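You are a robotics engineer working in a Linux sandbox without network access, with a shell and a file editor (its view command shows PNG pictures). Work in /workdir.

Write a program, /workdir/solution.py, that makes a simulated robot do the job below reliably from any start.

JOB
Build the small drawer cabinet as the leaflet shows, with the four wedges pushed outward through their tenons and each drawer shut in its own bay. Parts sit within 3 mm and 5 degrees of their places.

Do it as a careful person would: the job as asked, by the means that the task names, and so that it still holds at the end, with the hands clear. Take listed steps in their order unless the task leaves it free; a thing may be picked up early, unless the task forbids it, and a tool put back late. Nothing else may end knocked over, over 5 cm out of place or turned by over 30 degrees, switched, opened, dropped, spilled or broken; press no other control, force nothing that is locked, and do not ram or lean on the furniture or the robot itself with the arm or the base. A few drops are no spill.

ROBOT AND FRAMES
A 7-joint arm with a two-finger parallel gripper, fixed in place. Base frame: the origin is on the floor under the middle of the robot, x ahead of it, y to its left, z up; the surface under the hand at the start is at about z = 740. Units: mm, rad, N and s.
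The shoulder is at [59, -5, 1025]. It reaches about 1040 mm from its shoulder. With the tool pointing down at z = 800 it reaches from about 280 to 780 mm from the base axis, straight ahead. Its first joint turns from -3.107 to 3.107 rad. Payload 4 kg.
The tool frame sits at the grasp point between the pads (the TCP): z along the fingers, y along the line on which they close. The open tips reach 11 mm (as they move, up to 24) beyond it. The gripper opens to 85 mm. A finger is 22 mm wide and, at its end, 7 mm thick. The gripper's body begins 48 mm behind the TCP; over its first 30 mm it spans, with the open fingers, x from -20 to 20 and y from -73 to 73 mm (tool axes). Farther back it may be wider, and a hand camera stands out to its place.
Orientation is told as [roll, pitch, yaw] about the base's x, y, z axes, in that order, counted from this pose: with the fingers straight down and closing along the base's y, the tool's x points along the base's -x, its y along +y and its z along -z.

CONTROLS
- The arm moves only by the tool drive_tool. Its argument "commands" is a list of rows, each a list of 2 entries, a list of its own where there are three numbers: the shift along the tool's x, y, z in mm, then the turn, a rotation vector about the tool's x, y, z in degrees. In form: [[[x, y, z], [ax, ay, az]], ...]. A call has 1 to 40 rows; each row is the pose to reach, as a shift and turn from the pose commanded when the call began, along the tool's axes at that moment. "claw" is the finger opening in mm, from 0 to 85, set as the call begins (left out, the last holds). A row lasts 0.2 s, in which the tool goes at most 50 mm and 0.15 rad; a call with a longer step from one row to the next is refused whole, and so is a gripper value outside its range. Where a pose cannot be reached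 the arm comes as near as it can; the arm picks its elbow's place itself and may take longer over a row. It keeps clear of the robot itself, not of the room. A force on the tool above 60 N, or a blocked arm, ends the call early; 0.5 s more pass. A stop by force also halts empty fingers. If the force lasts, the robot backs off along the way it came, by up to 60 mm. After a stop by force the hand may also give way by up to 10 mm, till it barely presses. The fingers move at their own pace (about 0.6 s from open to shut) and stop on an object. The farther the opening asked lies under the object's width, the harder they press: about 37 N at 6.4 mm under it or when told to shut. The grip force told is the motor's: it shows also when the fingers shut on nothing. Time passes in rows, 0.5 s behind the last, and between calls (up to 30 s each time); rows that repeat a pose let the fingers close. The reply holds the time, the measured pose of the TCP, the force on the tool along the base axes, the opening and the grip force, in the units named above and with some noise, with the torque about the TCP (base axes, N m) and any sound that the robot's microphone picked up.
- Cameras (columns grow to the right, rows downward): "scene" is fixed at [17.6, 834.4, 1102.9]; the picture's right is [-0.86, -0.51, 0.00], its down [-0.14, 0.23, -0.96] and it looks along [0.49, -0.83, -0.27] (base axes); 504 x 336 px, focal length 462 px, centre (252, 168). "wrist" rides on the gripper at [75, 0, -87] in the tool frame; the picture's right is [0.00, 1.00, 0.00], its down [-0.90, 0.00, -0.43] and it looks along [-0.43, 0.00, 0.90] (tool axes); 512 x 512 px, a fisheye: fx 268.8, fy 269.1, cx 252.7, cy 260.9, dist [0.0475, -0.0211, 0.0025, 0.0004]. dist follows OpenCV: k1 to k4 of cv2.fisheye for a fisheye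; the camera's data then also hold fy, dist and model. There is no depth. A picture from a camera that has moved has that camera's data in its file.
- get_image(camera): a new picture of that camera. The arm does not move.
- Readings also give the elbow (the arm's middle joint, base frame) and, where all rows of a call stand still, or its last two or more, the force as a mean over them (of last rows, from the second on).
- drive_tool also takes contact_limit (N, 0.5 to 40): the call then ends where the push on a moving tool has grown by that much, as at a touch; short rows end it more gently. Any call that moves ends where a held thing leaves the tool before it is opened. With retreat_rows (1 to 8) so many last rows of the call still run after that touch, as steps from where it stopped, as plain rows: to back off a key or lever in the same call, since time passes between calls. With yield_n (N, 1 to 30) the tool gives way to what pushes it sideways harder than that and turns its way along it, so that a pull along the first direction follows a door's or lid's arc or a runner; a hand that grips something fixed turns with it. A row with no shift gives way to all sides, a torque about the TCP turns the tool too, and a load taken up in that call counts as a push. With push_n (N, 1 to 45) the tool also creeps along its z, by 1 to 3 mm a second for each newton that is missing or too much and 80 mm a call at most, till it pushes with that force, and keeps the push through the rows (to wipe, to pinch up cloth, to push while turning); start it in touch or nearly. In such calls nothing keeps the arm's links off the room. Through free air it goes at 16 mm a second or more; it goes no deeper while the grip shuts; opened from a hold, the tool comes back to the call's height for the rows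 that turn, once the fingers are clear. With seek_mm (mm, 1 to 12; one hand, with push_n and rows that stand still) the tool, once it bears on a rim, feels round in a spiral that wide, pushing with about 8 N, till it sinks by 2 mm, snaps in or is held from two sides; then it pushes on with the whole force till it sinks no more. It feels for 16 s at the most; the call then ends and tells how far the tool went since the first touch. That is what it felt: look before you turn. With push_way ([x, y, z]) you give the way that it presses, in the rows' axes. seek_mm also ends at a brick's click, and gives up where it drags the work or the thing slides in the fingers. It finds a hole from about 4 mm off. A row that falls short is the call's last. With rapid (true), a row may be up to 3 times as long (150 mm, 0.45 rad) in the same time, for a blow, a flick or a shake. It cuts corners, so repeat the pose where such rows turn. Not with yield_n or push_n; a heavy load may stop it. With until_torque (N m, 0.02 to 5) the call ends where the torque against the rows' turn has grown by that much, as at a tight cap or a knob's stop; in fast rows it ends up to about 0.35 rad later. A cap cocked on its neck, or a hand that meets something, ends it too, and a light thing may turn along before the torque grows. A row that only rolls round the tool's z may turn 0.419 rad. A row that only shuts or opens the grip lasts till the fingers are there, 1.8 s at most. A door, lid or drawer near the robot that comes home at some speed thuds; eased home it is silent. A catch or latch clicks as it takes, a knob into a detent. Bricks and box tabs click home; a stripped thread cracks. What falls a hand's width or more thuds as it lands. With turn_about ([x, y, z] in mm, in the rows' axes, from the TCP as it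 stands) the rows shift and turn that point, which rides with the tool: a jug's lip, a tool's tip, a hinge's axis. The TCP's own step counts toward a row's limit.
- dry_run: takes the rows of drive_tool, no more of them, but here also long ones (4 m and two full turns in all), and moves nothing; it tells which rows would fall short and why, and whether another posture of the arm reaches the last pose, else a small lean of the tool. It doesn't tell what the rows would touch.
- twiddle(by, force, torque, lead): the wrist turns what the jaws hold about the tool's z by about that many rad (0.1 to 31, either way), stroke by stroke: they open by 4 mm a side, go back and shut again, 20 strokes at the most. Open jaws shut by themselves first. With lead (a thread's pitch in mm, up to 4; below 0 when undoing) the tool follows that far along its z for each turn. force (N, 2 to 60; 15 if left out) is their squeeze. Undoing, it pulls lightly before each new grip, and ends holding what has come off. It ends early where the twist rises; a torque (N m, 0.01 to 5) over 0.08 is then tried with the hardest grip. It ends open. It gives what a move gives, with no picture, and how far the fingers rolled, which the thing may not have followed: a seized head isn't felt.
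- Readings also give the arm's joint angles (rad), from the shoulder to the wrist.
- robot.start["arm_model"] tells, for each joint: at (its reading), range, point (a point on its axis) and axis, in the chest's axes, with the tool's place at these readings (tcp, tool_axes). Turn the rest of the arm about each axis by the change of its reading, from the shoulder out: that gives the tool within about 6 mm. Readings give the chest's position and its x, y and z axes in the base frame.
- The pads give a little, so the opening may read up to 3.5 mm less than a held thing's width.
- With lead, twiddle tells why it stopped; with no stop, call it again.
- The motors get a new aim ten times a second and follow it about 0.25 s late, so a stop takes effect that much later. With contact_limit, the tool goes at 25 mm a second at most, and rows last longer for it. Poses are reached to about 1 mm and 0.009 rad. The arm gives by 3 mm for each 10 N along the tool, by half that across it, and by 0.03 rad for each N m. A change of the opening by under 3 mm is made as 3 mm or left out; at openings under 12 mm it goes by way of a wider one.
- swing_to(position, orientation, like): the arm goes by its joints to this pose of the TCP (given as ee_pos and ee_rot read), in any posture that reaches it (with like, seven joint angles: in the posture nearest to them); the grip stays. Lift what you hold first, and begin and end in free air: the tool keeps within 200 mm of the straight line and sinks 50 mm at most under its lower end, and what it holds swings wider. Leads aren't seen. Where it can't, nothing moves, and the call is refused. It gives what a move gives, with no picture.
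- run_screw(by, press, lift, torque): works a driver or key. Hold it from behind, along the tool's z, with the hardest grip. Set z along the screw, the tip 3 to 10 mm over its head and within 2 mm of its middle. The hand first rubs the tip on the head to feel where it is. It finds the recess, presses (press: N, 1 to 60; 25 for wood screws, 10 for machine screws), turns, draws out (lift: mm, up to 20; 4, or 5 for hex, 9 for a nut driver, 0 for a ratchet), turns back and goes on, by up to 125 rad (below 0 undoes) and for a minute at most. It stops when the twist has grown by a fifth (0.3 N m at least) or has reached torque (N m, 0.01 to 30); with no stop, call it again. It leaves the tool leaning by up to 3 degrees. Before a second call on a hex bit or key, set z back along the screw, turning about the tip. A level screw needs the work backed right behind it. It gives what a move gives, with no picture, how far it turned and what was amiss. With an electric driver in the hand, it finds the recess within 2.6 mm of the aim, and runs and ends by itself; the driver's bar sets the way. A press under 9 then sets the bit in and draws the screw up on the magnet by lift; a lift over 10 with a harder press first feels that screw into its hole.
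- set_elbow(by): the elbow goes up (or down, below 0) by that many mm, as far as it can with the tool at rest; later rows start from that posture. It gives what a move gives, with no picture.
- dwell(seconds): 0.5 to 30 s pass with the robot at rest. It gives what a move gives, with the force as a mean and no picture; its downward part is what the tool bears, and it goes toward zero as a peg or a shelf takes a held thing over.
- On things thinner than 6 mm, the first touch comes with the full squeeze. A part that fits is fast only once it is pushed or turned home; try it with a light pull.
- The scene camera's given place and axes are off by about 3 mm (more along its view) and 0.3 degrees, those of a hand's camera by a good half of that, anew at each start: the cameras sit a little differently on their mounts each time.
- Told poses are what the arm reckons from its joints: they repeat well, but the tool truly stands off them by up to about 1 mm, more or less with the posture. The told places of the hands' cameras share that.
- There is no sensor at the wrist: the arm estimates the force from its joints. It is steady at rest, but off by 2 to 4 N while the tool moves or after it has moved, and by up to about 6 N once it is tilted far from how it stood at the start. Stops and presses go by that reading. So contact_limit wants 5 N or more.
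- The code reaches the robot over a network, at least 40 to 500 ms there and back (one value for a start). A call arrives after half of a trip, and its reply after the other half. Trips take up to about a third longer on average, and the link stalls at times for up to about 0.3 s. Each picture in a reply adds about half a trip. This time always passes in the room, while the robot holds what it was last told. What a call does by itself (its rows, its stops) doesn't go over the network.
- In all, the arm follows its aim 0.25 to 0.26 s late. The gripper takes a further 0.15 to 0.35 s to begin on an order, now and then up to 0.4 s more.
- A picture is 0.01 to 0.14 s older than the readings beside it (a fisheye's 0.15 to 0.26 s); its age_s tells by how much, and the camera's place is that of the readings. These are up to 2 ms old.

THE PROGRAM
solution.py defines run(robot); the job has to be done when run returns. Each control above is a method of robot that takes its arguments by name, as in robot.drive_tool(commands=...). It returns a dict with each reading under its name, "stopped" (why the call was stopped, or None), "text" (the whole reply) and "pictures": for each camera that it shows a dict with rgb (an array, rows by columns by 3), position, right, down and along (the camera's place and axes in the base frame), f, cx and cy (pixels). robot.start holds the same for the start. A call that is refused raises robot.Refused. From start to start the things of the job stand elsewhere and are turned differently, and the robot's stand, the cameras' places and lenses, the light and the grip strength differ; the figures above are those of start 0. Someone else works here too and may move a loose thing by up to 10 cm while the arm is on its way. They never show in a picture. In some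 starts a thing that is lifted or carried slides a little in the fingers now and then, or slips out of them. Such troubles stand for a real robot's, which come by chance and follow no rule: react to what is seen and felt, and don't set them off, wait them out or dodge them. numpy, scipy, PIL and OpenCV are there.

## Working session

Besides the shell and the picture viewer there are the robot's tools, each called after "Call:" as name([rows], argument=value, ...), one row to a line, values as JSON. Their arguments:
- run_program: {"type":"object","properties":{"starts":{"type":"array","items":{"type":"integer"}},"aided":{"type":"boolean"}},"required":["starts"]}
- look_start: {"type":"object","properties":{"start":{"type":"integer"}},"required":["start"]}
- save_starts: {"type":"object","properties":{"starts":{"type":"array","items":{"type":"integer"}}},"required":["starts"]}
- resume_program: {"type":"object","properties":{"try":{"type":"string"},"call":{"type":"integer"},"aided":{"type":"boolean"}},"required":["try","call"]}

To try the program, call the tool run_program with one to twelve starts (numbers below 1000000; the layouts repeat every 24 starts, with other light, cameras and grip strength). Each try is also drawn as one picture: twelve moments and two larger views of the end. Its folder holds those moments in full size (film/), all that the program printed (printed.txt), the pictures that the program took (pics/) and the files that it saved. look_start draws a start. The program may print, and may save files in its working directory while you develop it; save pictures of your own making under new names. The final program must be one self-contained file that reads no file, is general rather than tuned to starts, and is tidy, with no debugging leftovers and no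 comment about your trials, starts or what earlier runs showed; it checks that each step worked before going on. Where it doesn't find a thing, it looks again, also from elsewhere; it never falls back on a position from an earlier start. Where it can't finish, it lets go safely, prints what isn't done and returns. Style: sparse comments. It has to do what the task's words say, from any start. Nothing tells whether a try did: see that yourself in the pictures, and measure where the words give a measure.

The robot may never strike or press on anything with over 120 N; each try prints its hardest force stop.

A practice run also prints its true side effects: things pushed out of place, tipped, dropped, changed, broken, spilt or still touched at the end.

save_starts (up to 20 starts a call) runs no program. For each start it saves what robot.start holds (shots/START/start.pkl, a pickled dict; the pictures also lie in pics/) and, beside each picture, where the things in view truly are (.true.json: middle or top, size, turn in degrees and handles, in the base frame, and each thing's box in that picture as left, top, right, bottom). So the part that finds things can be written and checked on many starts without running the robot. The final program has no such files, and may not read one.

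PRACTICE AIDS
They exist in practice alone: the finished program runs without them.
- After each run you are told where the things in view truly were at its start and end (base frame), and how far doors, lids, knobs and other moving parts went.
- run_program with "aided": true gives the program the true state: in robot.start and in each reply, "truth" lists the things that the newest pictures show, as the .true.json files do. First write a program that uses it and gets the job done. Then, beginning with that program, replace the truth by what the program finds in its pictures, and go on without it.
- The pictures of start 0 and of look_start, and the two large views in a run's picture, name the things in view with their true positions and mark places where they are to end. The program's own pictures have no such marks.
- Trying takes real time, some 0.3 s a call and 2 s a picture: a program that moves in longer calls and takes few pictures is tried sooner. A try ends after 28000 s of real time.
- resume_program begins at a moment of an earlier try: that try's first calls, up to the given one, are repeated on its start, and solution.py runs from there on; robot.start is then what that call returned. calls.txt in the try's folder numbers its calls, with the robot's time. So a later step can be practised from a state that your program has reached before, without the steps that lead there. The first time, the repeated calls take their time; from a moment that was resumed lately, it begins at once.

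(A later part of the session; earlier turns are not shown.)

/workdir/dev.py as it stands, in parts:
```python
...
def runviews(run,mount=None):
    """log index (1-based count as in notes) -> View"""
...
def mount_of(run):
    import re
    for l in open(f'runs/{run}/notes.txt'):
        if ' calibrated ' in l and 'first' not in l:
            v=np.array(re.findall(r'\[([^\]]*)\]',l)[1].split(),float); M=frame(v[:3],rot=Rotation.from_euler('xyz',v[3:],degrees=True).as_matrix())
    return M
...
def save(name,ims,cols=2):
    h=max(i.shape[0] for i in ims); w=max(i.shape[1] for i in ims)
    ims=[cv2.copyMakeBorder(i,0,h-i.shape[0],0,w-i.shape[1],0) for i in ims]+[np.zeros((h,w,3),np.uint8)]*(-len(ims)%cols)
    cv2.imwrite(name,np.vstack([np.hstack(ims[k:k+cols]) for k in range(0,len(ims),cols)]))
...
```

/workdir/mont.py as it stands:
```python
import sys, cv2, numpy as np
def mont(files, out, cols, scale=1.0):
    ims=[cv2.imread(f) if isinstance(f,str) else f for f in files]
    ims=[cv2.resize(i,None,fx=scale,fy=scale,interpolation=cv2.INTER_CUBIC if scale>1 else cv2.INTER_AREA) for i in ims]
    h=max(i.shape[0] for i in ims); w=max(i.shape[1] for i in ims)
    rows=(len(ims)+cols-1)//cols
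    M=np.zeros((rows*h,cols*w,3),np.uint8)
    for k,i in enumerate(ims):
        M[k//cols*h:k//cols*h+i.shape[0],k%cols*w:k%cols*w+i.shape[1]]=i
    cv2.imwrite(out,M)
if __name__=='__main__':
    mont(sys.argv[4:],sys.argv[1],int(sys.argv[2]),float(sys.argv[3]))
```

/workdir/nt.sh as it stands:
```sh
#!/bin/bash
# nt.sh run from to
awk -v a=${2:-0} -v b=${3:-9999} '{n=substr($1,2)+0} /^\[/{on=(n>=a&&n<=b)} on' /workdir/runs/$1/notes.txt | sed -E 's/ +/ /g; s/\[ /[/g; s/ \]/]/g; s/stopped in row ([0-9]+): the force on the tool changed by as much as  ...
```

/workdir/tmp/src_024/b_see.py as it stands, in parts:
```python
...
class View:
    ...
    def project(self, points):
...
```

```bash
cd /workdir && W=260 ./nt.sh 024_start22 105 150; ls runs/024_start22/pics | tail -12
```

```text
[105 234] elbow 81 11 [0.33 1.1 -1.06 1.2 0.93 1.32 2.58] [0.57 0.89 -0.39 1.22 0.34 1.09 2.92] [0.01 0.38 -0.77 -0.09 0.06 0.01]
[107 237] follow divider 0.77 56 [-0.19 -0.69 -0.03 0.04 -0.01 -0.09] err [-0.4 0.6 -0.5] -0 t0
[107 237] follow blue drawer 0.73 167 [-0.45 -0.38 0 0 0 0.75] err [-0.2 1.1 0.] -0 t0
[107 237] follow wedge 0.7 84 [0.88 1.93 0 0 0 -0.79] err [-0.2 1.3 0.] 1 t0
[107 237] follow wedge 0.86 55 [0.85 -2.16 0 0 0 -0.3] err [0.1 2.2 0.] 0 t0
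[109 241] gripped divider gap 8.7 off [-0.09 -0.08 -0.13 -0.07 0.04 -0.1] F [-0.1 -1.5 1.3]
[111 247] stop stopped in row 7: the held thing left the tool; the commanded pose is now the measured one off 282.1 160.3 [-0.9 -1.5 -0.3] [0.64 0.85 -0.41 0.73 0.28 1.81 3.02]
[111 247] TROUBLE the arm was stopped on its way ['build', 'put_in', 'go', 'reach']
[115 270] locate divider 38 [(0.6, 0.6, 0.5, 0, 10), (0.59, 0.75, 0.5, 90, 9), (0.59, 0.75, 0.5, 90, 8), (0.48, 0.51, 0.4, 0, 4), (0.48, 0.51, 0.4, 0, 4)]
[119 288] locate divider 22 [(0.54, 0.74, 0.1, 0, 24), (0.54, 0.74, 0.1, 0, 24), (0.45, 0.32, 0.6, 90, 40), (0.45, 0.32, 0.6, 90, 40), (0.41, 0.43, 0.6, 90, 8)]
[119 288] examine [(0.78, 0.86, 0.6, [308.0, 491.0, 766.0, 5.0, 53.0, -45.0]), (0.54, 0.74, 0.1, [319.0, 480.0, 764.0, 0.0, 0.0, 135.0])] true?
[120 295] elbow 105 104 [0.21 1.09 -1.18 1.37 1.04 0.98 3.06] [0.21 1.09 -1.18 1.37 1.04 0.98 3.06] [0.09 -0.13 0.15 0.12 0.09 -0.03]
[123 307] overlook 0.48 1002 [0.33 0.16 -0.05] err [0.3 0.3 0.] -0 t0
[123 307] follow wedge 0.81 68 [0.43 0.3 0 0 0 -0.06] err [0.4 0.5 0.] 0 t0
[123 307] fetch divider [-65 -9.61 25.84 5.4 53.43 -0.11] [-190 -45 0 0 0 -180.] [315.82 479.92 795.99 -0.87 0.01] 72
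[125 313] follow divider 0.28 136 [0.68 -2.43 0.85 -7.35 -0.02 -1.08] true?
[125 313] TROUBLE the divider has moved ['build', 'choose', 'fetch', 'carry', 'take']
[127 315] locate divider 17 [(0.59, 0.64, 0.2, 90, 60), (0.59, 0.64, 0.2, 90, 60), (0.53, 0.59, -0.0, 0, 24), (0.53, 0.59, -0.0, 0, 24), (0.36, 0.46, 0.3, 90, 40)]
[131 326] locate divider 27 [(0.57, 0.61, 0.6, 90, 29), (0.57, 0.61, 0.6, 90, 28), (0.43, 0.44, 0.5, 90, 60), (0.43, 0.44, 0.5, 90, 60), (0.42, 0.55, 0.6, 90, 29)]
[131 326] examine [(0.57, 0.61, 0.6, [394.0, 438.0, 769.0, 45.0, 90.0, 0.0]), (0.57, 0.61, 0.6, [429.0, 403.0, 768.0, -135.0, 90.0, 0.0])] err [0.3 20.6 -6.5] -0 t0
[132 334] elbow 37 0 [0.55 0.88 -0.74 1.39 0.92 1.32 0.88] [0.93 0.74 -0.01 1.41 0.4 1.07 1.23] [-0.23 0.14 0.05 -0.03 0.09 0.16]
[134 338] locate divider 27 [(0.48, 0.63, 0.2, 90, 9), (0.48, 0.63, 0.2, 90, 8), (0.45, 0.48, 0.4, 90, 8), (0.45, 0.48, 0.4, 90, 9), (0.4, 0.49, -0.2, 90, 28)]
[134 338] examine [(0.57, 0.7, 0.4, [493.0, 435.0, 750.0, -177.0, 80.0, -99.0]), (0.54, 0.56, 0.5, [474.0, 471.0, 749.0, 5.0, 87.0, -7.0])] true?
[136 352] overlook 0.5 1001 [0.62 -0.41 -0.24] err [0.7 -0.3 0.] -0 t0
[136 352] follow wedge 0.77 72 [-1.02 2.49 0 0 0 0.09] err [0.7 -0.4 0.] 1 t0
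[136 352] TROUBLE there is no way to move the divider on ['build', 'choose', 'fetch']
[138 355] overlook 0.5 1001 [0.25 0.05 -0.01] err [0.9 -0.4 0.] -0 t0
[138 355] follow wedge 0.77 72 [-0.4 0.06 0 0 0 -0.19] err [1.1 -0.5 0.] 0 t0
[138 355] TROUBLE there is no way to move the divider on ['build', 'choose', 'fetch']
[140 358] overlook 0.5 1001 [0.02 0.02 -0.04] err [0.9 -0.3 0.] -0 t0
[140 358] follow wedge 0.78 72 [-0.01 0.04 0 0 0 0.32] err [1.1 -0.6 0.] 1 t0
[140 358] TROUBLE there is no way to move the divider on ['build', 'choose', 'fetch']
[142 362] overlook 0.5 1001 [0.05 0.01 0.03] err [1 -0.4 0.] -0 t0
[142 362] follow wedge 0.77 72 [0 -0.05 0 0 0 -0.19] err [1.1 -0.5 0.] 0 t0
[142 362] TROUBLE there is no way to move the divider on ['build', 'choose', 'fetch']
[144 366] overlook 0.5 1001 [-0.29 0.03 0.02] err [0.7 -0.2 0.] -0 t0
[144 366] follow wedge 0.78 71 [0.3 -0.19 0 0 0 0.04] err [0.8 -0.3 0.] 1 t0
[144 366] TROUBLE there is no way to move the divider on ['build', 'choose', 'fetch']
[146 369] overlook 0.5 1001 [0.02 0.04 0.01] err [0.8 -0.2 0.] -0 t0
[146 369] follow wedge 0.78 71 [-0.05 0.02 0 0 0 -0.04] err [0.9 -0.3 0.] 0 t0
[146 369] TROUBLE there is no way to move the divider on ['build', 'choose', 'fetch']
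[146 369] FAILED there is no way to move the divider on
[148 377] wall 438 cpu 75
165_wrist.json
165_wrist.png
167_wrist.json
167_wrist.png
169_wrist.json
169_wrist.png
171_wrist.json
171_wrist.png
173_wrist.json
173_wrist.png
175_wrist.json
175_wrist.png
```

View /workdir/runs/024_start22/film.png

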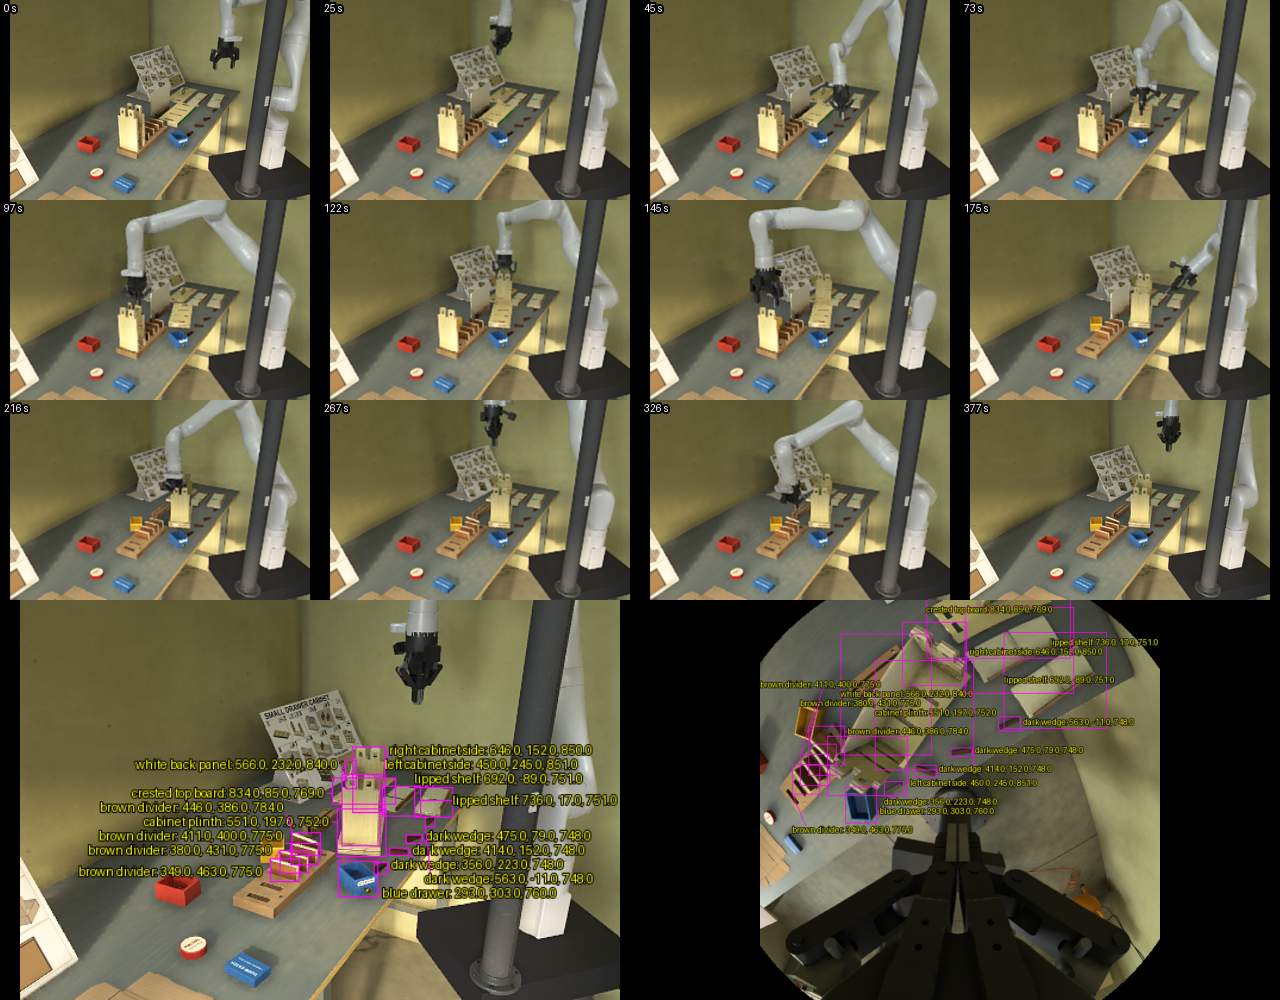

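```bash
cd /workdir && cat src/c_find*; cat dev.py; cat runs/024_start22/calls.txt | sed -n 105,125p | cut -c1-150
```

```text
# ---------------------------------------------------------------- finding things

def table_hue(views):
    """The commonest colour where the table should be."""
    points = grid(span(-900, 900, 15), span(-900, 900, 15), [TABLE])
    points = points[np.abs(np.hypot(points[:, 0], points[:, 1]) - 680) < 220]
    hues = []
    for view in views:
        uv = view.project(points[np.linalg.norm(points - view.eye, axis=1) < 650])
        hues += list(view.sample(view.hues, uv)[view.sample(view.open, uv, False) > 0])
    hues = np.array(hues)
    tried = hues[::len(hues) // 150]
    alike = np.exp(-0.5 * (((tried[:, None] - hues) / (0.15, 0.03, 0.03)) ** 2).sum(-1))
    weight = alike[alike.sum(1).argmax()]
    return weight @ hues / weight.sum()


def likeness(colour, hues):
    """From -1 to 1, for hues taken against the table's: brightness, red over green, green over blue."""
    light, red, yellow = np.moveaxis(hues, -1, 0)
    tests = {'pale': [(yellow - 0.075) / 0.03, (light + yellow - 0.15) / 0.2, (0.21 - red) / 0.04],
             'brown': [(red - 0.14) / 0.04, (0.45 - red) / 0.08, (0.45 - yellow) / 0.1],
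             'walnut': [(red - 0.28) / 0.04, (yellow - 0.2) / 0.08, (0.15 - light) / 0.1],
             'dark': [(red - 0.09) / 0.05, (0.5 - red) / 0.08, (0.25 - yellow) / 0.05, (0.3 - light) / 0.1],
             'blue': [(-red - 0.04) / 0.05, (-yellow - 0.15) / 0.08],
             'red': [(red - 0.37) / 0.06, (0.35 - yellow) / 0.1],
             'yellow': [(yellow - 0.38) / 0.08],
             'brass': [(yellow - 0.25) / 0.15],
             'green': [(0.02 - red) / 0.08, (yellow - 0.1) / 0.05],
             'table': [(0.06 - np.abs(red)) / 0.02, (0.2 - np.abs(yellow)) / 0.02, (0.35 - light - yellow) / 0.1]}
    return np.clip(np.min(tests[colour], 0), -1, 1)


# colour, the outline's height, length and width, and the turns in which that outline looks the same
OUTLINES = {'kit': ('brown', 24, 280, 104, (0, 180)), 'plinth': ('pale', 24, 250, 110, (0, 180)),
            'top': ('pale', 12, 250, 110, (0,)), 'shelf': ('pale', 9, 207, 76, (0, 180)),
            'wedge': ('dark', 9, 12, 48, (0, 180)), 'divider': ('walnut', 25, 20, 72, (0,)),
            **dict.fromkeys(('left side', 'right side', 'back'), ('pale', 100, 20, 90, (0, 180))),
            **{name: (name.split()[0], 25, 62, 82, (0, 90, 180, 270)) for name in DRAWERS}}

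# what shows a part's front: its colour, where it lies and which way it looks
MARKS = {'plinth': ('green', grid(span(-110, 110, 20), [-55], [11]), -Y),
         'shelf': ('brown', grid(span(-80, 80, 20), [-36], [23]), Z),
         **dict.fromkeys(DRAWERS, ('brass', grid((-2, 2), (-51, -48), [23.5]), Z))}


class Finder:
    """Looks for things by their colours and outlines, and proves them by their edges."""

    def __init__(self, views):
        self.table, self.depth_doubt = table_hue(views), 4.0

    def colour_at(self, views, colour, points, known):
        """The likeness at the points, mostly from the nearest view; 0 where none shows them."""
        total, weights = np.zeros(len(points)), np.full(len(points), 1e-4)
        for view in views:
            distance = np.linalg.norm(points - view.eye, axis=1)
            near = np.flatnonzero(distance < 760)
            if len(near):
                uv = view.project(points[near])
                weight = (400 / distance[near]) ** 6 * view.sample(view.beside(known), uv, False)
                total[near] += weight * likeness(colour, view.sample(view.hues, uv) - self.table)
                weights[near] += weight
        return total / weights

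    def outlines(self, views, outline, area, known, count):
        colour, height, length, width = outline[:4]
        T, (x0, x1, y0, y1) = area
        cell = float(np.clip(min(length, width) / 20, 2, 5))
        xs, ys = np.arange(x0, x1, cell), np.arange(y0, y1, cell)
        image = self.colour_at(views, colour, apply(T, grid(xs, ys, [height])), known)
        image = np.maximum(image, 0).reshape(len(xs), len(ys)).astype(np.float32)
        reach = int(np.hypot(length, width) / 2 / cell) + 5
        offsets = grid(*[np.arange(-reach, reach + 1) * cell] * 2, [0])
        yaws, scores = np.arange(0, 180, 10 if length < 100 else 5), []
        for yaw in yaws:
            outside = (np.abs(apply(frame(yaw=-yaw), offsets)[:, :2]) - (length / 2, width / 2)).max(1)
            inner, ring = outside < -1, (outside > 2) & (outside < 10)
            kernel = (inner / inner.sum() - ring / ring.sum()).reshape(2 * reach + 1, -1)
            scores.append(cv2.filter2D(image, -1, kernel.astype(np.float32), borderType=cv2.BORDER_CONSTANT))
        best, turn, found = np.max(scores, 0), np.argmax(scores, 0), []
        for _ in range(count):
            i, j = np.unravel_index(best.argmax(), best.shape)
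            if best[i, j] > 0.25:
                found.append((best[i, j], T @ frame((xs[i], ys[j], 0), yaws[turn[i, j]])))
            cv2.circle(best, (int(j), int(i)), int(0.75 * min(max(length, width), 100) / cell), -1, -1)
        return found

    def shows(self, views, colour, points, solids, normal=None):
        """From -1 to 1: whether the visible ones among the points have a colour."""
        votes = []
        for view in views:
            seen = points[view.sees(points, solids) & (normal is None or unit(view.eye - points) @ normal > 0.18)]
            if len(seen):
                votes += list(likeness(colour, view.sample(view.hues, view.project(seen)) - self.table))
        return np.sum(votes) / (len(votes) + 2)

    def marked(self, views, kind, T, known):
        """From -1 to 1: how well the mark on the part's front agrees with this pose."""
        if kind not in MARKS:
            return 0.0
        colour, points, normal = MARKS[kind]
        solids = Boxes([(T, box) for box in SHAPES[kind].boxes] + known)
        return self.shows(views, colour, apply(T, points), solids, T[:3, :3] @ normal)

    def best_views(self, views, points, known):
        solids, middle = Boxes(known), points.mean(0)
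        worth = [view.sees(points, solids).mean() ** 2 / np.linalg.norm(view.eye - middle) for view in views]
        return [views[k] for k in np.argsort(worth)[::-1][:3] if worth[k] >= 0.45 * max(worth)]

    def prove(self, views, kind, T, known, reach=12.0):
        """The best fit near a pose, in any of the turns that its outline leaves open."""
        shape = SHAPES[kind]
        best = self.best_views(views, apply(T, grid(*np.linspace(shape.lo, shape.hi, 4).T[:2], [OUTLINES[kind][1]])), known)
        limits = spread(reach, reach, self.depth_doubt, 0, 0, 14 if OUTLINES[kind][2] < 100 else 5)
        fits = [Fit(best, shape, T @ frame(yaw=turn), limits, known) for turn in OUTLINES[kind][4]]
        merits = [fit.score + 0.15 * self.marked(views, kind, fit.T, known) for fit in fits]
        fit = fits[np.argmax(merits)]
        fit.lead = np.diff(sorted(merits + [0]))[-1]
        return fit

    def find(self, views, kind, area, known, tries=3):
        """The proven fits of an upright thing in an area, the likeliest first."""
        fits = [(worth, self.prove(views, kind, T, known))
                for worth, T in self.outlines(views, OUTLINES[kind], area, known, tries)]
        note('find', kind, [(round(float(w), 2), round(float(f.score), 2), f.count) for w, f in fits])  # dbg
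        plain, sharp = {'kit': (0, 0.33), 'plinth': (0.5, 0.5), 'top': (0.5, 0.55)}.get(kind, (0.6, 0.42))
        fits = [(worth + fit.score, fit) for worth, fit in fits
                if fit.score > sharp + 1.4 * max(0, plain - worth)]
        return [fit for _, fit in sorted(fits, key=lambda pair: -pair[0])]

    def resting_poses(self, views, kind, places, known):
        """Where the colour of a part shows in the outline of a rest. A place is a surface and a rest."""
        poses = []
        for surface, rest in places:
            length, width, height = np.ptp(apply(rest, SHAPES[kind].corners), axis=0)
            above = [(T, box) for T, box in known if apply(T, corners_of(box))[:, 2].max() > surface[0][2, 3] + 3]
            turns = range(0, 360, 90 if 0.6 < length / width < 1.7 else 180)
            for _, T in self.outlines(views, (OUTLINES[kind][0], 0.7 * height, length, width), surface, above, 2):
                poses += [T @ frame(yaw=turn) @ rest for turn in turns]
        return poses

    def rate(self, fit, kind, ground):
        """Gives a fit its merit: by its edges, its colour and, with the ground given, by how it rests on that."""
        balls, solids = moved_balls(fit.T, fit.shape.balls()), Boxes(fit.others)
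        fit.colour = self.shows(fit.views, OUTLINES[kind][0], balls[:, :3], solids)
        fit.merit = (fit.score * fit.count / (fit.count + 15) + 0.25 * fit.colour
                     + 0.1 * self.marked(fit.views, kind, fit.T, fit.others))
        fit.ground = ground
        if ground:
            fit.merit -= 0.03 * max(0, abs(ground.clearance(balls) - 1) - 3)
        return fit

    def tumble(self, fit, kind, tries):
        """A clearly better fit in which the part leans, if there is one."""
        size, random, best = fit.shape.size, np.random.default_rng(0), fit
        limits = spread(*[3 + size / 16] * 3, *[min(16, 1500 / size)] * 3)
        for k in range(tries):
            step = random.normal(size=6) * limits * random.choice([0.25, 0.6, 1])
            other = Fit(fit.views, fit.shape, nudged(best.T, step, fit.pivot), limits, fit.others, coarse=k % 2)
            best = max(best, self.rate(other, kind, fit.ground), key=lambda f: f.merit)
        return best if best.merit > fit.merit + 0.07 else fit

    def locate(self, views, kind, places, known, ground, slots, tries):
        """Fits of a part that may rest in one of the places or stand in one of the slots, the best first."""
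        fits, shape = [], SHAPES[kind]
        for poses, reach, under in ((slots, 4, None), (self.resting_poses(views, kind, places, known), 12, ground)):
            for T in poses:
                limits = sliding(T, reach, 0, min(14, 120 * reach / shape.size))
                best = self.best_views(views, apply(T, shape.balls()[:, :3]), known)
                fits.append(self.rate(Fit(best, shape, T, limits, known), kind, under))
        fits.sort(key=lambda fit: -fit.merit)
        note('locate', kind, len(fits), [(round(float(f.merit), 2), round(float(f.score), 2), round(float(f.colour), 1), round(lean_of(f.T)), round(f.T[2, 3] - TABLE)) for f in fits[:5]])  # dbg
        fits[:3] = [self.tumble(fit, kind, tries) for fit in fits[:3]]
        return sorted(fits, key=lambda fit: -fit.merit)

    def leaflet(self, views, room, known):
        """Boxes for the board that leans at the back, slice by slice from where the bare table ends."""
        xs, ys, boxes = span(320, 840, 40), span(110, 450, 5), []
        bare = self.colour_at(views, 'table', apply(room, grid(xs, ys, [0])), known).reshape(len(xs), -1)
        for x, row in zip(xs, bare):
            covered = (np.convolve(row < -0.3, np.ones(14), 'valid') > 9) & (row[:-13] < -0.3)
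            if covered.any() or np.mean(row > 0.3) < 0.5:
                y = ys[covered.argmax()] if covered.any() else max(160, ys[row > 0.3].max(initial=0))
                boxes.append((room @ frame((x, y, 0), rot=spin(-X * np.pi / 6)), (-35, 35, 0, 170, 0, 310)))
        return boxes
import glob, json, os, pickle, sys, time
src=''.join(open(f).read() for f in sorted(glob.glob('/workdir/src/*.py')))
exec(compile(src,'src','exec'),globals())
np.set_printoptions(precision=2,suppress=True,linewidth=170)
from mont import mont
from lib0 import loadpic
CAM=frame((75,0,-87),rot=np.array([[0,1,0],[-0.9015,0,-0.4328],[-0.4328,0,0.9015]]).T)
def oldview(f,gap,mount):
    p=loadpic(f); ax=np.array([p[k] for k in('right','down','along')]).T
    return View(p,CAM,gap,mount)
def draw(v,items,scale=2,crop=None,others=(),gain=1.0):
    rgb=255*(v.rgb/255)**(1/gain)
    im=cv2.resize(np.clip(rgb,0,255).astype(np.uint8)[:,:,::-1],None,fx=scale,fy=scale,interpolation=cv2.INTER_CUBIC).copy()
    cs,_=cv2.findContours(v.open,cv2.RETR_LIST,cv2.CHAIN_APPROX_NONE)
    cv2.drawContours(im,[c*scale for c in cs],-1,(255,0,0),1)
    alluv=[]
    for shape,T in items:
        e=Edges(v,shape,T,list(others),4)
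        if not e.count: continue
        o,w=e.match(1.0); alluv.append(e.uv)
        for uv,ww in zip(e.uv,w):
            cv2.circle(im,tuple(((uv+0.5)*scale-0.5).round().astype(int).tolist()),1,(0,255,0) if ww>0.4 else (0,0,255),-1)
    if crop and alluv:
        u=np.vstack(alluv); c=(u.min(0)+u.max(0))/2; c=np.clip(c,crop/2,512-crop/2); x0,y0=((c-crop/2)*scale).astype(int)
        im=im[y0:y0+crop*scale,x0:x0+crop*scale]
    return im
def pose(T): return np.r_[T[:3,3],np.degrees(Rotation.from_matrix(T[:3,:3]).as_euler('xyz'))]
def orth(view,o,u,v,ur,vr,S=6,tick=10,gain=1.0):
    o,u,v=[np.array(a,float) for a in (o,u,v)]
    U,V=np.meshgrid(np.arange(ur[0]*S,ur[1]*S)/S,np.arange(vr[0]*S,vr[1]*S)/S)
    uv=view.project(o+U[...,None]*u+V[...,None]*v).astype(np.float32)
    im=cv2.remap(view.rgb[:,:,::-1],uv[...,0],uv[...,1],cv2.INTER_CUBIC)
    im=np.clip(255*(np.clip(im,0,255)/255.)**(1/gain),0,255).astype(np.uint8).copy()
    for a in range(int(np.ceil(ur[0]/tick))*tick,int(ur[1]),tick):
        x=int((a-ur[0])*S); cv2.putText(im,str(a),(x-10,12),0,0.4,(255,255,0),1)
        for b in range(int(np.ceil(vr[0]/tick))*tick,int(vr[1]),tick):
            y=int((b-vr[0])*S); cv2.drawMarker(im,(x,y),(255,0,255),0,5,1)
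    for b in range(int(np.ceil(vr[0]/tick))*tick,int(vr[1]),tick):
        cv2.putText(im,str(b),(0,int((b-vr[0])*S)+4),0,0.4,(255,255,0),1)
    return im
KIND={'cabinet plinth':('plinth',0),'left cabinet side':('left side',24),'right cabinet side':('right side',24),'white back panel':('back',6),'brown divider':('divider',10),'lipped shelf':('shelf',0),'crested top board':('top',0),'dark wedge':('wedge',0),'blue drawer':('blue drawer',0),'red drawer':('red drawer',0),'yellow drawer':('yellow drawer',0)}
def truth_pose(t):
    kind,z=KIND[t['name']]; T=frame(t['centre'][:2]+[TABLE+z],t['yaw']-(90 if kind=='wedge' else 0))
    if kind in DRAWERS: T=T@frame((0,8,0))
    return kind,T
def truths(lists):
    out=[]
    for l in lists:
        for t in l:
            if t['name'] not in KIND: continue
            k,T=truth_pose(t)
            if not any(k==k2 and apart(T,T2)[0]<8 for k2,T2 in out): out.append((k,T))
    return out
def survey(run):
    L=pickle.load(open(f'runs/{run}/log.pkl','rb')); fs=sorted(glob.glob(f'runs/{run}/pics/*_wrist.png'))[1:]
    mount=np.eye(4); return [View(loadpic(f),HAND_EYE,0,mount) for f in fs], truths([d['truth'] for _,_,d in L if 'truth' in d]), L
def shape_of(k): return SHAPES[k]
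def note(*a): print(*a)
def versus(*a): return ''
def runviews(run,mount=None):
    """log index (1-based count as in notes) -> View"""
    L=pickle.load(open(f'runs/{run}/log.pkl','rb')); fs=sorted(glob.glob(f'runs/{run}/pics/*_wrist.png'))
    mount=np.eye(4) if mount is None else mount; gap=85; out={}; metas=[(f,json.load(open(f[:-4]+'.json'))) for f in fs]
    for i,(n,kw,d) in enumerate(L):
        gap=d.get('finger_gap',gap)
        if n=='get_image' and 'wrist' in d.get('pictures',{}):
            p=d['pictures']['wrist']; k=min(range(len(metas)),key=lambda k:np.abs(np.array(metas[k][1]['position'])-p['position']).sum()+abs(int(os.path.basename(metas[k][0])[:3])-i)*1e-3)
            q=dict(p); q['rgb']=cv2.imread(metas[k][0])[:,:,::-1]; v=View(q,HAND_EYE,gap,mount); v.truth=d.get('truth'); v.file=metas[k][0]; out[i+1]=v
    return out,L
def mount_of(run):
    import re
    for l in open(f'runs/{run}/notes.txt'):
        if ' calibrated ' in l and 'first' not in l:
            v=np.array(re.findall(r'\[([^\]]*)\]',l)[1].split(),float); M=frame(v[:3],rot=Rotation.from_euler('xyz',v[3:],degrees=True).as_matrix())
    return M
def P(*v): return frame(v[:3],rot=Rotation.from_euler('xyz',v[3:],degrees=True).as_matrix())
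def save(name,ims,cols=2):
    h=max(i.shape[0] for i in ims); w=max(i.shape[1] for i in ims)
    ims=[cv2.copyMakeBorder(i,0,h-i.shape[0],0,w-i.shape[1],0) for i in ims]+[np.zeros((h,w,3),np.uint8)]*(-len(ims)%cols)
    cv2.imwrite(name,np.vstack([np.hstack(ims[k:k+cols]) for k in range(0,len(ims),cols)]))
def offline(run,stage):
    """A Builder restored from a checkpoint, without a robot."""
    s=pickle.load(open(f'runs/{run}/state_{stage:02d}.pkl','rb'))
    class R: start=dict(s['start'],pictures={'wrist':s['wrist']})
    b=Builder(R); d=open('/workdir/debug.py').read(); g=dict(globals()); exec(d[d.index('def restore'):d.index('def resumed')],g); g['restore'](b,s); return b
105 236.6 s drive_tool
106 236.7 s get_image
107 239.8 s drive_tool
108 241.2 s drive_tool
109 243.7 s drive_tool
110 246.6 s drive_tool
111 249.4 s drive_tool
112 267.4 s swing_to
113 270.0 s drive_tool
114 270.1 s get_image
115 282.4 s drive_tool
116 282.5 s get_image
117 288.3 s drive_tool
118 288.4 s get_image
119 295.2 s set_elbow
120 304.2 s drive_tool
121 307.3 s drive_tool
122 307.4 s get_image
123 312.9 s drive_tool
124 313.0 s get_image
125 315.3 s drive_tool
```

```bash
cd /workdir && cat src/b_see*; sed -n 150,378p src/a_geom.py
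```

```text
# ---------------------------------------------------------------- pictures

HAND_EYE = frame((75, 0, -86.9), rot=spin(-Y * np.arctan2(0.43, 0.9)) @ spin(Z * np.pi / 2))


def camera_pose(picture):
    axes = np.array([picture[k] for k in ('right', 'down', 'along')], float).T
    return frame(picture['position'], rot=Rotation.from_matrix(axes).as_matrix())


class View:
    """A picture of the hand camera. mount corrects the camera's told place."""

    def __init__(self, picture, hand_eye, gap, mount):
        self.lens = picture['f'], picture['fy'], picture['cx'] - 0.5, picture['cy'] - 0.5, np.asarray(picture['dist'])
        self.told = camera_pose(picture)
        self.tool, self.gap, self.mount = self.told @ inv(hand_eye), gap, mount
        self.rgb = np.asarray(picture['rgb'], np.float32)
        r, g, b = cv2.split(cv2.GaussianBlur(self.rgb, (0, 0), 0.6))
        self.tones = cv2.merge([(r + g + b) / 3, r - g, (r + g) / 2 - b])
        r, g, b = (np.log(cv2.GaussianBlur(c, (0, 0), 0.6) + 4) for c in (r, g, b))
        self.hues = cv2.merge([g, r - g, g - b])
        self.disc = np.zeros(self.rgb.shape[:2], np.uint8)
        cv2.circle(self.disc, (round(self.lens[2]), round(self.lens[3])), 289, 1, -1)
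        self.disc[:6], self.disc[-6:], self.disc[:, :6], self.disc[:, -6:] = 0, 0, 0, 0
        hand = np.array([apply(T, corners_of(box)) for T, box in gripper_boxes(self.tool, gap)])
        self.open = self.disc & cv2.erode(self.paint(np.ones_like(self.disc), hand), np.ones((7, 7), np.uint8))

    @property
    def camera(self):
        return self.told @ self.mount

    @property
    def eye(self):
        return self.camera[:3, 3]

    def project(self, points):
        fx, fy, cx, cy, k = self.lens
        c = apply(inv(self.camera), points)
        r = np.hypot(c[..., 0], c[..., 1]) + 1e-9
        t = np.minimum(np.arctan2(r, c[..., 2]), 1.5)
        t2 = t * t
        scale = t * (1 + t2 * (k[0] + t2 * (k[1] + t2 * (k[2] + t2 * k[3])))) / r
        return np.stack([cx + fx * scale * c[..., 0], cy + fy * scale * c[..., 1]], -1)

    def paint(self, mask, solids):
        """Clears the mask where the solids show, each given by eight corners."""
        solids = solids[(apply(inv(self.camera), solids)[..., 2] > 0).any(1)]
        for uv in self.project((solids[:, :, None] + solids[:, None]).reshape(-1, 64, 3) / 2):
            cv2.fillConvexPoly(mask, cv2.convexHull(uv.round().astype(np.int32)), 0)
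        return mask

    def of_hand(self):
        """The same picture with the gripper not masked out, for what is held in front of it."""
        view = copy.copy(self)
        view.open = self.disc
        return view

    def beside(self, boxes):
        """The pixels that show none of the boxes."""
        solids = []
        for T, box in boxes:
            cuts = [span(lo - 1.5, hi + 1.5, 80) for lo, hi in np.reshape(box, (3, 2))]
            solids += [apply(T, grid(*piece)) for piece in itertools.product(*[zip(c, c[1:]) for c in cuts])]
        return self.paint(self.open.copy(), np.reshape(solids, (-1, 8, 3)))

    def sample(self, image, uv, smooth=True):
        flat = np.asarray(uv, np.float32).reshape(-1, 2)
        padded = np.vstack([flat, np.zeros((-len(flat) % 512, 2), np.float32)]).reshape(-1, 512, 2)
        out = cv2.remap(image, padded, None, cv2.INTER_LINEAR if smooth else cv2.INTER_NEAREST)
        return out.reshape(-1, *image.shape[2:])[:len(flat)].reshape(*uv.shape[:-1], *image.shape[2:])

    def sees(self, points, solids):
        seen = self.sample(self.open, self.project(points), False) > 0
        seen[seen] = ~solids.hide(self.eye, points[seen])
        return seen


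class Edges:
    """The edge strength across each visible edge sample of a shape, within reach pixels."""
    STEP = 0.5

    def __init__(self, view, shape, T, others, reach):
        self.view, s = view, shape.samples
        points = apply(T, s[:, :3])
        along, out, normal = (s[:, k:k + 3] @ T[:3, :3].T for k in (3, 6, 9))
        facing = (unit(view.eye - points) * normal).sum(1) > 0.06
        solids = Boxes([(T, b) for b in shape.boxes] + others)
        self.index = np.flatnonzero(facing)
        if len(self.index):
            self.index = self.index[view.sees(points[facing] + 0.1 * normal[facing], solids)]
        self.count = len(self.index)
        if not self.count:
            return
        self.points, along, out = points[self.index], along[self.index], out[self.index]
        self.uv = view.project(self.points)
        lens = np.stack([view.project(self.points + 0.1 * e) - self.uv for e in np.eye(3)], -1) * 10
        tangent = unit(np.einsum('nij,nj->ni', lens, along))
        across = tangent[:, ::-1] * (1, -1)
        across *= np.sign(np.einsum('ni,nij,nj->n', across, lens, out))[:, None]
        self.across, self.pull = across, np.einsum('ni,nij->nj', across, lens)
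        self.offsets = np.arange(-reach, reach + 0.01, self.STEP)
        wide = np.arange(-reach - 0.5, reach + 0.51, self.STEP)
        uv = self.uv[:, None] + wide[:, None] * across[:, None]
        tones = sum(view.sample(view.tones, uv + k * tangent[:, None]) for k in (-1.3, 0, 1.3)) / 3
        fall = tones[:, :-2] - tones[:, 2:]
        pale = s[self.index, 12:13] > 0
        strength = np.where(pale, fall[..., 0] + 0.5 * fall[..., 2],
                            np.sqrt((fall ** 2) @ (1.0, 2.0, 1.5)))
        self.strength = np.maximum(strength, 0) * view.sample(view.open, uv[:, 1:-1], False)
        self.level = 1.5 + 0.04 * tones[:, 1:-1, 0]

    def peaks(self):
        """For each offset: how much it counts as an edge, and the exact offset of that edge."""
        g = self.strength
        left, right = np.roll(g, 1, 1), np.roll(g, -1, 1)
        peak = (g >= left) & (g > right)
        peak[:, [0, -1]] = False
        exact = self.offsets + self.STEP * np.clip((right - left) / (2 * (2 * g - left - right) + 1e-6), -1, 1)
        nearby = cv2.dilate(g.astype(np.float32), np.ones((1, 11), np.uint8))
        return peak * g ** 2 / (g ** 2 + self.level ** 2) * g / (nearby + 1e-6), exact

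    def match(self, width):
        """The offset to the likeliest edge of each sample, and its weight."""
        worth, exact = self.peaks()
        worth = worth * np.exp(-0.5 * (exact / width) ** 2)
        best, rows = worth.argmax(1), np.arange(self.count)
        return exact[rows, best], worth[rows, best]

    def jacobian(self, T, pivot):
        arm = self.points - apply(T, pivot)
        return np.hstack([self.pull @ T[:3, :3], np.cross(arm, self.pull) @ T[:3, :3]])


def spread(x=0.0, y=0.0, z=0.0, rx=0.0, ry=0.0, rz=0.0):
    """How far a pose may be off along and about its own axes, in mm and degrees."""
    return np.r_[x, y, z, np.radians([rx, ry, rz])]


def sliding(T, reach, rise, turn):
    """The spread of a thing that slides and turns on a level surface, whichever way up it lies."""
    return spread(*np.abs(np.array([(reach, reach, rise), (0, 0, turn)]) @ np.abs(T[:3, :3])).round(2).ravel())


def edges_in(views, shape, T, others, reach):
    return [e for e in (Edges(v, shape, T, others, reach) for v in views) if e.count]


def search(views, shape, T, limits, others, pivot):
    """The best poses on a grid over the three loosest ways to move."""
    size = np.r_[1, 1, 1, np.full(3, shape.size / 2)]
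    loose = np.argsort(-limits * size)[:3]
    found = edges_in(views, shape, T, others, 2)
    if not found:
        return []
    J = np.vstack([e.jacobian(T, pivot) for e in found])[:, loose]
    pixels = np.percentile(np.abs(J), 90, axis=0) * limits[loose]
    steps = grid(*[np.linspace(-1, 1, 2 * int(np.clip(np.ceil(p / 1.5), 1, 9)) + 1) for p in pixels])
    steps *= limits[loose]
    reach = int(np.clip(pixels.sum(), 4, 40))
    worth = np.vstack([e.peaks()[0] for e in edges_in(views, shape, T, others, reach)]).astype(np.float32)
    blur = max(2.0, pixels.max() / 5)
    worth = np.minimum(cv2.GaussianBlur(worth, (0, 1), blur) * blur * 2.5, 1)
    rows = np.arange(0, len(J), max(1, len(J) // 250))
    at = np.clip(np.rint((steps @ J[rows].T + reach) / Edges.STEP).astype(int), 0, worth.shape[1] - 1)
    score, poses = worth[rows, at].mean(1), []
    for _ in range(2):
        best = steps[score.argmax()]
        step = np.zeros(6)
        step[loose] = best
        poses.append(nudged(T, step, pivot))
        score[np.sqrt((((steps - best) @ J[rows].T) ** 2).mean(1)) < 3] = -1
    return poses


class Fit:
    """A shape's pose, refined until its edges lie on those in the pictures."""

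    def __init__(self, views, shape, T, limits, others=(), pivot=None, coarse=True):
        self.views, self.shape, self.others, self.limits = views, shape, list(others), limits
        self.pivot = shape.middle if pivot is None else np.array(pivot, float)
        self.prior = T
        starts = [T] + (search(views, shape, T, limits, self.others, self.pivot) if coarse else [])
        self.score, self.count, self.T, self.doubt = max((self.refine(s) for s in starts), key=lambda r: r[0])

    def refine(self, T):
        free = self.limits > 0
        stiff = 4 / self.limits[free] ** 2
        for width in (2.5, 1.8, 1.2, 0.9, 0.7):
            found = edges_in(self.views, self.shape, T, self.others, 6 if width > 1.5 else 4)
            if sum(e.count for e in found) < 8:
                return 0.0, 0, T, self.limits
            J = np.vstack([e.jacobian(T, self.pivot) for e in found])[:, free]
            offset, worth = np.hstack([e.match(width) for e in found])
            back = inv(T) @ self.prior
            home = np.r_[apply(back, self.pivot) - self.pivot, Rotation.from_matrix(back[:3, :3]).as_rotvec()]
            normal = J.T @ (J * worth[:, None]) + np.diag(stiff)
            step = np.zeros(6)
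            step[free] = np.linalg.solve(normal, J.T @ (offset * worth) + stiff * home[free])
            T = nudged(T, step, self.pivot)
        doubt = np.zeros(6)
        doubt[free] = np.sqrt(np.diag(np.linalg.inv(normal)))
        return worth.mean(), len(worth), T, doubt
    pivot, knuckle, heel, outer, crank, tip = finger_joints(gap)
    face = gap / 2
    return [((face + 3.25, tip - 3.25), (face + 3.25, tip - 34), 3.25, 11),
            ((face + 9.5, tip - 10), (face + 9.5, tip - 42), 3.5, 7.5),
            (knuckle, pivot, 6.5, 19), (knuckle, heel, 6.5, 14), (heel, outer, 7, 14), (outer, crank, 8, 8)]


def gripper_boxes(tool, gap):
    boxes = [(tool, (-20, 20, -22, 22, -85, -50)), (tool, (-20, 20, -40, 40, -110, -74))]
    for (a, b, r, width), side in itertools.product(finger_links(min(gap, 85)), (-1, 1)):
        y, z = np.subtract(b, a) * (side, 1)
        bar = frame((0, side * a[0], a[1]), rot=spin(X * np.arctan2(z, y)))
        boxes.append((tool @ bar, (-width, width, -r, np.hypot(y, z) + r, -r, r)))
    return boxes


@functools.lru_cache(None)
def gripper_balls(gap):
    balls = []
    for a, b, r, width in finger_links(gap):
        steps = span(0, 1, 1.7 * r / np.linalg.norm(np.subtract(b, a)))
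        for t, x in grid(steps, span(r - width, width - r, 1.9 * r)):
            y, z = np.add(a, t * np.subtract(b, a))
            balls += [(x, y, z, r), (x, -y, z, r)]
    balls += [(x, y, -62, 11) for x in (-8, 8) for y in (-12, 0, 12)]
    balls += [(0, y, -85, 20) for y in (-23, 0, 23)]
    balls += [(26 * np.cos(a), 26 * np.sin(a), -115, 14) for a in np.arange(10) * np.pi / 5]
    balls += [(0, 0, -z, 42) for z in range(140, 330, 25)]
    balls += [(-45, y, -z, 12) for y in (-9, 9) for z in (94, 107, 120)]
    balls += [(x, y, z, 10) for x, z in ((74, -102), (87, -97), (80, -114), (93, -109)) for y in (-6, 6)]
    balls += [(55, 0, -120, 11)] + [(x, y, -150, 21) for x in (52, 80) for y in (-27, 0, 27)]
    return np.array(balls, float)


# ---------------------------------------------------------------- the parts

class Shape:
    """Solid boxes and sampled edges. A pale edge is brighter on its face's side."""

    def __init__(self, *boxes, step=4.0):
        self.boxes, self.step, self.samples = list(boxes), step, np.zeros((0, 13))
        self.limits = np.array(boxes, float).reshape(-1, 3, 2)
        self.lo, self.hi = self.limits[:, :, 0].min(0), self.limits[:, :, 1].max(0)
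        self.middle, self.size = (self.lo + self.hi) / 2, np.linalg.norm(self.hi - self.lo)
        self.corners = np.vstack([corners_of(box) for box in boxes])

    def edge(self, a, b, normal, pale=False):
        """Seen from outside, the face lies to the left of the way from a to b."""
        a, b = np.array(a, float), np.array(b, float)
        length = np.linalg.norm(b - a)
        count = max(4, round(length / self.step))
        along = unit(b - a)
        rest = np.r_[along, np.cross(along, normal), normal, pale]
        ends = min(1.5, length / 4) / length
        rows = [np.r_[a + t * (b - a), rest] for t in np.linspace(ends, 1 - ends, count)]
        self.samples = np.vstack([self.samples, rows])

    def face(self, points, normal, pale=False, hole=False, skip=()):
        points = np.array(points, float)
        following = np.roll(points, -1, 0)
        forward = (np.cross(points, following).sum(0) @ normal > 0) != hole
        for k, (a, b) in enumerate(zip(points, following)):
            if k not in skip:
                self.edge(*((a, b) if forward else (b, a)), normal, pale)

    def flat(self, x0, x1, y0, y1, z, **how):
        self.face([(x0, y0, z), (x1, y0, z), (x1, y1, z), (x0, y1, z)], Z, **how)

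    def prism(self, profile, x0, x1, skip=()):
        """A profile in y, z, given anticlockwise, drawn out along x."""
        for x, normal in ((x0, -X), (x1, X)):
            self.face([(x, *p) for p in profile], normal, skip=skip)
        for k, (a, b) in enumerate(zip(profile, profile[1:] + profile[:1])):
            if k not in skip:
                normal = unit(np.array([0.0, b[1] - a[1], a[0] - b[0]]))
                self.face([(x0, *a), (x1, *a), (x1, *b), (x0, *b)], normal)

    def block(self, x0, x1, y0, y1, z0, z1, skip=()):
        self.prism([(y0, z0), (y1, z0), (y1, z1), (y0, z1)], x0, x1, skip)

    @functools.lru_cache(None)
    def balls(self):
        balls = []
        for limits in self.limits:
            r = min(6.0, np.ptp(limits, axis=1).min() / 2)
            centres = grid(*[span(lo + r, hi - r, 16) for lo, hi in limits])
            balls.append(np.c_[centres, np.full(len(centres), r)])
        return np.vstack(balls)


def joined(pieces):
    """One shape from pieces given as (shape, frame), turned by right angles only."""
    s = Shape(*[np.sort(apply(T, np.reshape(box, (3, 2)).T), 0).T.ravel() for shape, T in pieces for box in shape.boxes])
    for shape, T in pieces:
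        rows = shape.samples.copy()
        rows[:, :12] = (rows[:, :12].reshape(-1, 3) @ T[:3, :3].T).reshape(-1, 12)
        rows[:, :3] += T[:3, 3]
        s.samples = np.vstack([s.samples, rows])
    return s


def plinth_shape():
    s = Shape((-125, 125, -55, 55, 0, 24))
    s.flat(-125, 125, -55, 55, 24, pale=True)
    for k in (-1, 1):
        s.flat(105 * k - 6.4, 105 * k + 6.4, -25.4, 25.4, 24, pale=True, hole=True)
        s.flat(34.5 * k - 4.9, 34.5 * k + 4.9, -38.9, 33.9, 24, pale=True, hole=True)
    return s


def side_shape(inward):
    """The origin lies between the shoulders; the grooved face looks along inward times x."""
    s = Shape((-6, 6, -45, 45, 0, 151.2), (-6, 6, -25, 25, -14, 0),
              (-6, 6, -33, -7, 151.2, 186), (-6, 6, 7, 33, 151.2, 186), step=5)
    half = [(25, -12), (25, 0), (45, 0), (45, 151.2), (33, 151.2), (33, 184), (7, 184), (7, 151.2)]
    s.prism(half + [(-y, z) for y, z in half[::-1]], -6, 6, skip=(5, 9, 15))
    for x, y in grid((-6, 6), (-20, 20)):
        s.face([(x, y - 5.4, 162.2), (x, y + 5.4, 162.2), (x, y + 5.4, 176), (x, y - 5.4, 176)], X * x / 6, hole=True)
    for y0, y1, z0, z1 in ((-45, 33.6, 41.6, 51.4), (-45, 33.6, 96.6, 106.4), (33.6, 40.4, 0, 151.2)):
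        corners = [(6 * inward, y, z) for y, z in ((y0, z0), (y1, z0), (y1, z1), (y0, z1))]
        s.face(corners, X * inward, hole=True, skip=(1, 3) if z0 else (0, 2))
    return s


def back_shape():
    s = Shape((-103.5, 103.5, -3, 3, 0, 151), step=6)
    s.block(-103.5, 103.5, -3, 3, 0.7, 150.6)
    return s


def divider_shape():
    s = Shape((-4.5, 4.5, -36, 36, 0, 49), step=3)
    s.block(-4.5, 4.5, -36, 36, 0.7, 48.3)
    return s


def shelf_shape():
    s = Shape((-103.5, 103.5, -39, 39, 0, 9), (-96, 96, -39, -33, 9, 23))
    for k in (-1, 1):
        corners = [(k * x, y, 9) for x, y in ((4.9, -33), (4.9, 33), (103.5, 33), (103.5, -39))]
        s.face(corners, Z, pale=True, skip=(1, 3))
        s.face([(k * x, y, 7.5) for x, y in ((7, 39), (100, 39), (100, 0))], Z, pale=True, skip=(1, 2))
    s.flat(-96, 96, -39, -33, 23)
    s.face([(-96, -39, 9), (96, -39, 9), (96, -39, 23), (-96, -39, 23)], -Y, skip=(0, 2))
    s.face([(-96, -33, 9), (96, -33, 9), (96, -33, 23), (-96, -33, 23)], Y, skip=(2,))
    s.edge((-103.5, -39, 0), (103.5, -39, 0), -Y)
    return s


def top_shape():
    s = Shape((-125, 125, -55, 55, 0, 12), (-33, 33, -6, 6, 12, 44), (-22, 22, -6, 6, 44, 58))
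    s.flat(-125, 125, -55, 55, 12, pale=True)
    for x, y in grid((-105, 105), (-20, 20)):
        s.flat(x - 6.4, x + 6.4, y - 13.4, y + 13.4, 12, pale=True, hole=True)
    return s


def wedge_shape():
    """The tip points along y."""
    s = Shape((-5, 5, -24, -8, 0, 14), (-5, 5, -8, 8, 0, 11.7), (-5, 5, 8, 24, 0, 8.5), step=2.5)
    s.face([(-5, 20, 9.6), (-5, -24, 16), (5, -24, 16), (5, 20, 9.6)], unit(np.array([0, 7, 48])), skip=(3,))
    s.face([(-5, -24, 0), (5, -24, 0), (5, -24, 16), (-5, -24, 16)], -Y, skip=(2,))
    s.face([(-5, 20, 0), (-5, -24, 0), (5, -24, 0), (5, 20, 0)], -Z, skip=(3,))
    s.edge((4, 24, 9), (-4, 24, 9), Z)
    s.edge((4, 24, 0.7), (-4, 24, 0.7), Y)
    for k in (-1, 1):
        s.face([(5 * k, y, z) for y, z in ((-24, 0), (20, 0), (20, 9.6), (-24, 16))], X * k, skip=(1, 2))
    return s


def drawer_shape():
    s = Shape((-29, -25, -39, 38, 0, 40), (25, 29, -39, 38, 0, 40), (-29, 29, -39, -33, 0, 40),
              (-28, 28, 35, 39, 0, 39), (-29, 29, -39, 38, 0, 4), (-6, 6, -55, -39, 11, 23), step=3)
    s.face([(-29, 35, 40), (-29, -39, 40), (29, -39, 40), (29, 35, 40)], Z, skip=(3,))
    s.flat(-25, 25, -33, 35, 40, hole=True)
    s.face([(-29, -39, 0), (29, -39, 0), (29, 38, 0), (-29, 38, 0)], -Z)
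    s.edge((27, 39, 38.6), (-27, 39, 38.6), Z)
    for k in (-1, 1):
        s.face([(29 * k, y, z) for y, z in ((-39, 0), (37, 0), (37, 40), (-39, 40))], X * k, skip=(2,))
    s.face([(x, -39, z) for x, z in ((-29, 0), (29, 0), (29, 40), (-29, 40))], -Y, skip=(2,))
    return s


def stand_shape(length, width):
    s = Shape((-length / 2, length / 2, -width / 2, width / 2, 0, 24), step=6)
    s.flat(-length / 2, length / 2, -width / 2, width / 2, 24)
    return s


def foot_shape(x):
    """The short edge under one end of the back."""
    s = Shape(*SHAPES['back'].boxes, step=0.6)
    s.edge((x, -2, 0), (x, 2, 0), X * np.sign(x))
    return s


def pads_shape():
    """The pads of the open fingers, in the tool's frame."""
    s = Shape((-10, 10, 45, 48, -25, 8), (-10, 10, -48, -45, -25, 8), step=1)
    for k in (-1, 1):
        s.face([(11, k * y, z) for y, z in ((43.95, 8.05), (49.1, 8.05), (49.1, -25.9), (43.95, -25.9))], X)
        s.face([(x, k * 42.6, z) for x, z in ((10, 11.6), (-11, 11.45), (-11, -23))], -k * Y, skip=(2,))
    return s


DRAWERS = ('blue drawer', 'red drawer', 'yellow drawer')
SHAPES = {'plinth': plinth_shape(), 'left side': side_shape(1), 'right side': side_shape(-1), 'back': back_shape(),
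          'divider': divider_shape(), 'shelf': shelf_shape(), 'top': top_shape(), 'wedge': wedge_shape(),
          'rack': stand_shape(280, 104), 'holder': stand_shape(140, 40), **dict.fromkeys(DRAWERS, drawer_shape())}
STANDS = [('rack', frame()), ('holder', frame((295, 73, 0)))]
RACKED = [('left side', frame((-117, 0, 24))), ('right side', frame((-67, 0, 24))), ('back', frame((295, 73, 6))),
          *[('divider', frame((x, 0, 10))) for x in (-15, 29, 73, 117)]]
SHAPES['kit'] = joined([(SHAPES[kind], T) for kind, T in STANDS + RACKED])
FEET = [foot_shape(x) for x in (-103.5, 103.5)]
EDGE_ON = ('back', 'divider')


def rests(kind, *rolls):
    """The poses in which a part can rest on the plane z = 0, with its middle over the origin."""
    poses = [frame(rot=spin(np.radians(roll) * unit(axis))) for axis, roll in rolls]
    points = [apply(T, SHAPES[kind].corners) for T in poses]
    return [shifted(T, -np.r_[(p.min(0) + p.max(0))[:2] / 2, p[:, 2].min()]) for T, p in zip(poses, points)]


UPRIGHT, ON_SIDE = (Z, 0), [(Y, 90), (Y, -90)]
RESTS = {kind: rests(kind, *rolls) for kinds, rolls in (
    (('plinth', 'shelf', 'top'), [UPRIGHT]), (('left side', 'right side'), ON_SIDE), (('back',), []),
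    (('divider',), [UPRIGHT, (Y, 90), (X, 90)]), (('wedge',), [UPRIGHT, *ON_SIDE, (X, 188.3)]),
    (DRAWERS, [UPRIGHT, *ON_SIDE, (X, -90), (X, 180)])) for kind in kinds}
```

```bash
cd /workdir && ./r - <<'E'
from dev import *
run='024_start22'
V,L=runviews(run,mount_of(run))
ks=[k for k in V if 110<=k<=135]; print(ks)
for k in ks[:2]:
    print([ (t['centre'],t['yaw'],t['tilt'],t.get('size')) for t in V[k].truth if 'divider' in t['name']])
ims=[]
for k in ks[:6]:
    v=V[k]; uv=v.project(np.array([420,400,775.]))
    x0,y0=np.clip(uv-90,0,512-180).astype(int)
    ims.append(cv2.resize(v.rgb[y0:y0+180,x0:x0+180,::-1].astype(np.uint8),None,fx=2.5,fy=2.5,interpolation=cv2.INTER_CUBIC))
save('tmp/a.png',ims,3)
E
```

```text
[115, 117, 119, 123, 125, 127, 129, 131, 134]
[([349.0, 463.0, 775.0], -45.0, 0, [9.0, 72.0, 49.0]), ([380.0, 431.0, 775.0], -45.0, 0, [9.0, 72.0, 49.0]), ([411.0, 400.0, 775.0], -45.0, 0, [9.0, 72.0, 49.0]), ([446.0, 386.0, 784.0], -45.0, 25, [9.0, 72.0, 49.0])]
[([349.0, 463.0, 775.0], -45.0, 0, [9.0, 72.0, 49.0]), ([380.0, 431.0, 775.0], -45.0, 0, [9.0, 72.0, 49.0]), ([411.0, 400.0, 775.0], -45.0, 0, [9.0, 72.0, 49.0]), ([446.0, 386.0, 784.0], -45.0, 25, [9.0, 72.0, 49.0])]
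```

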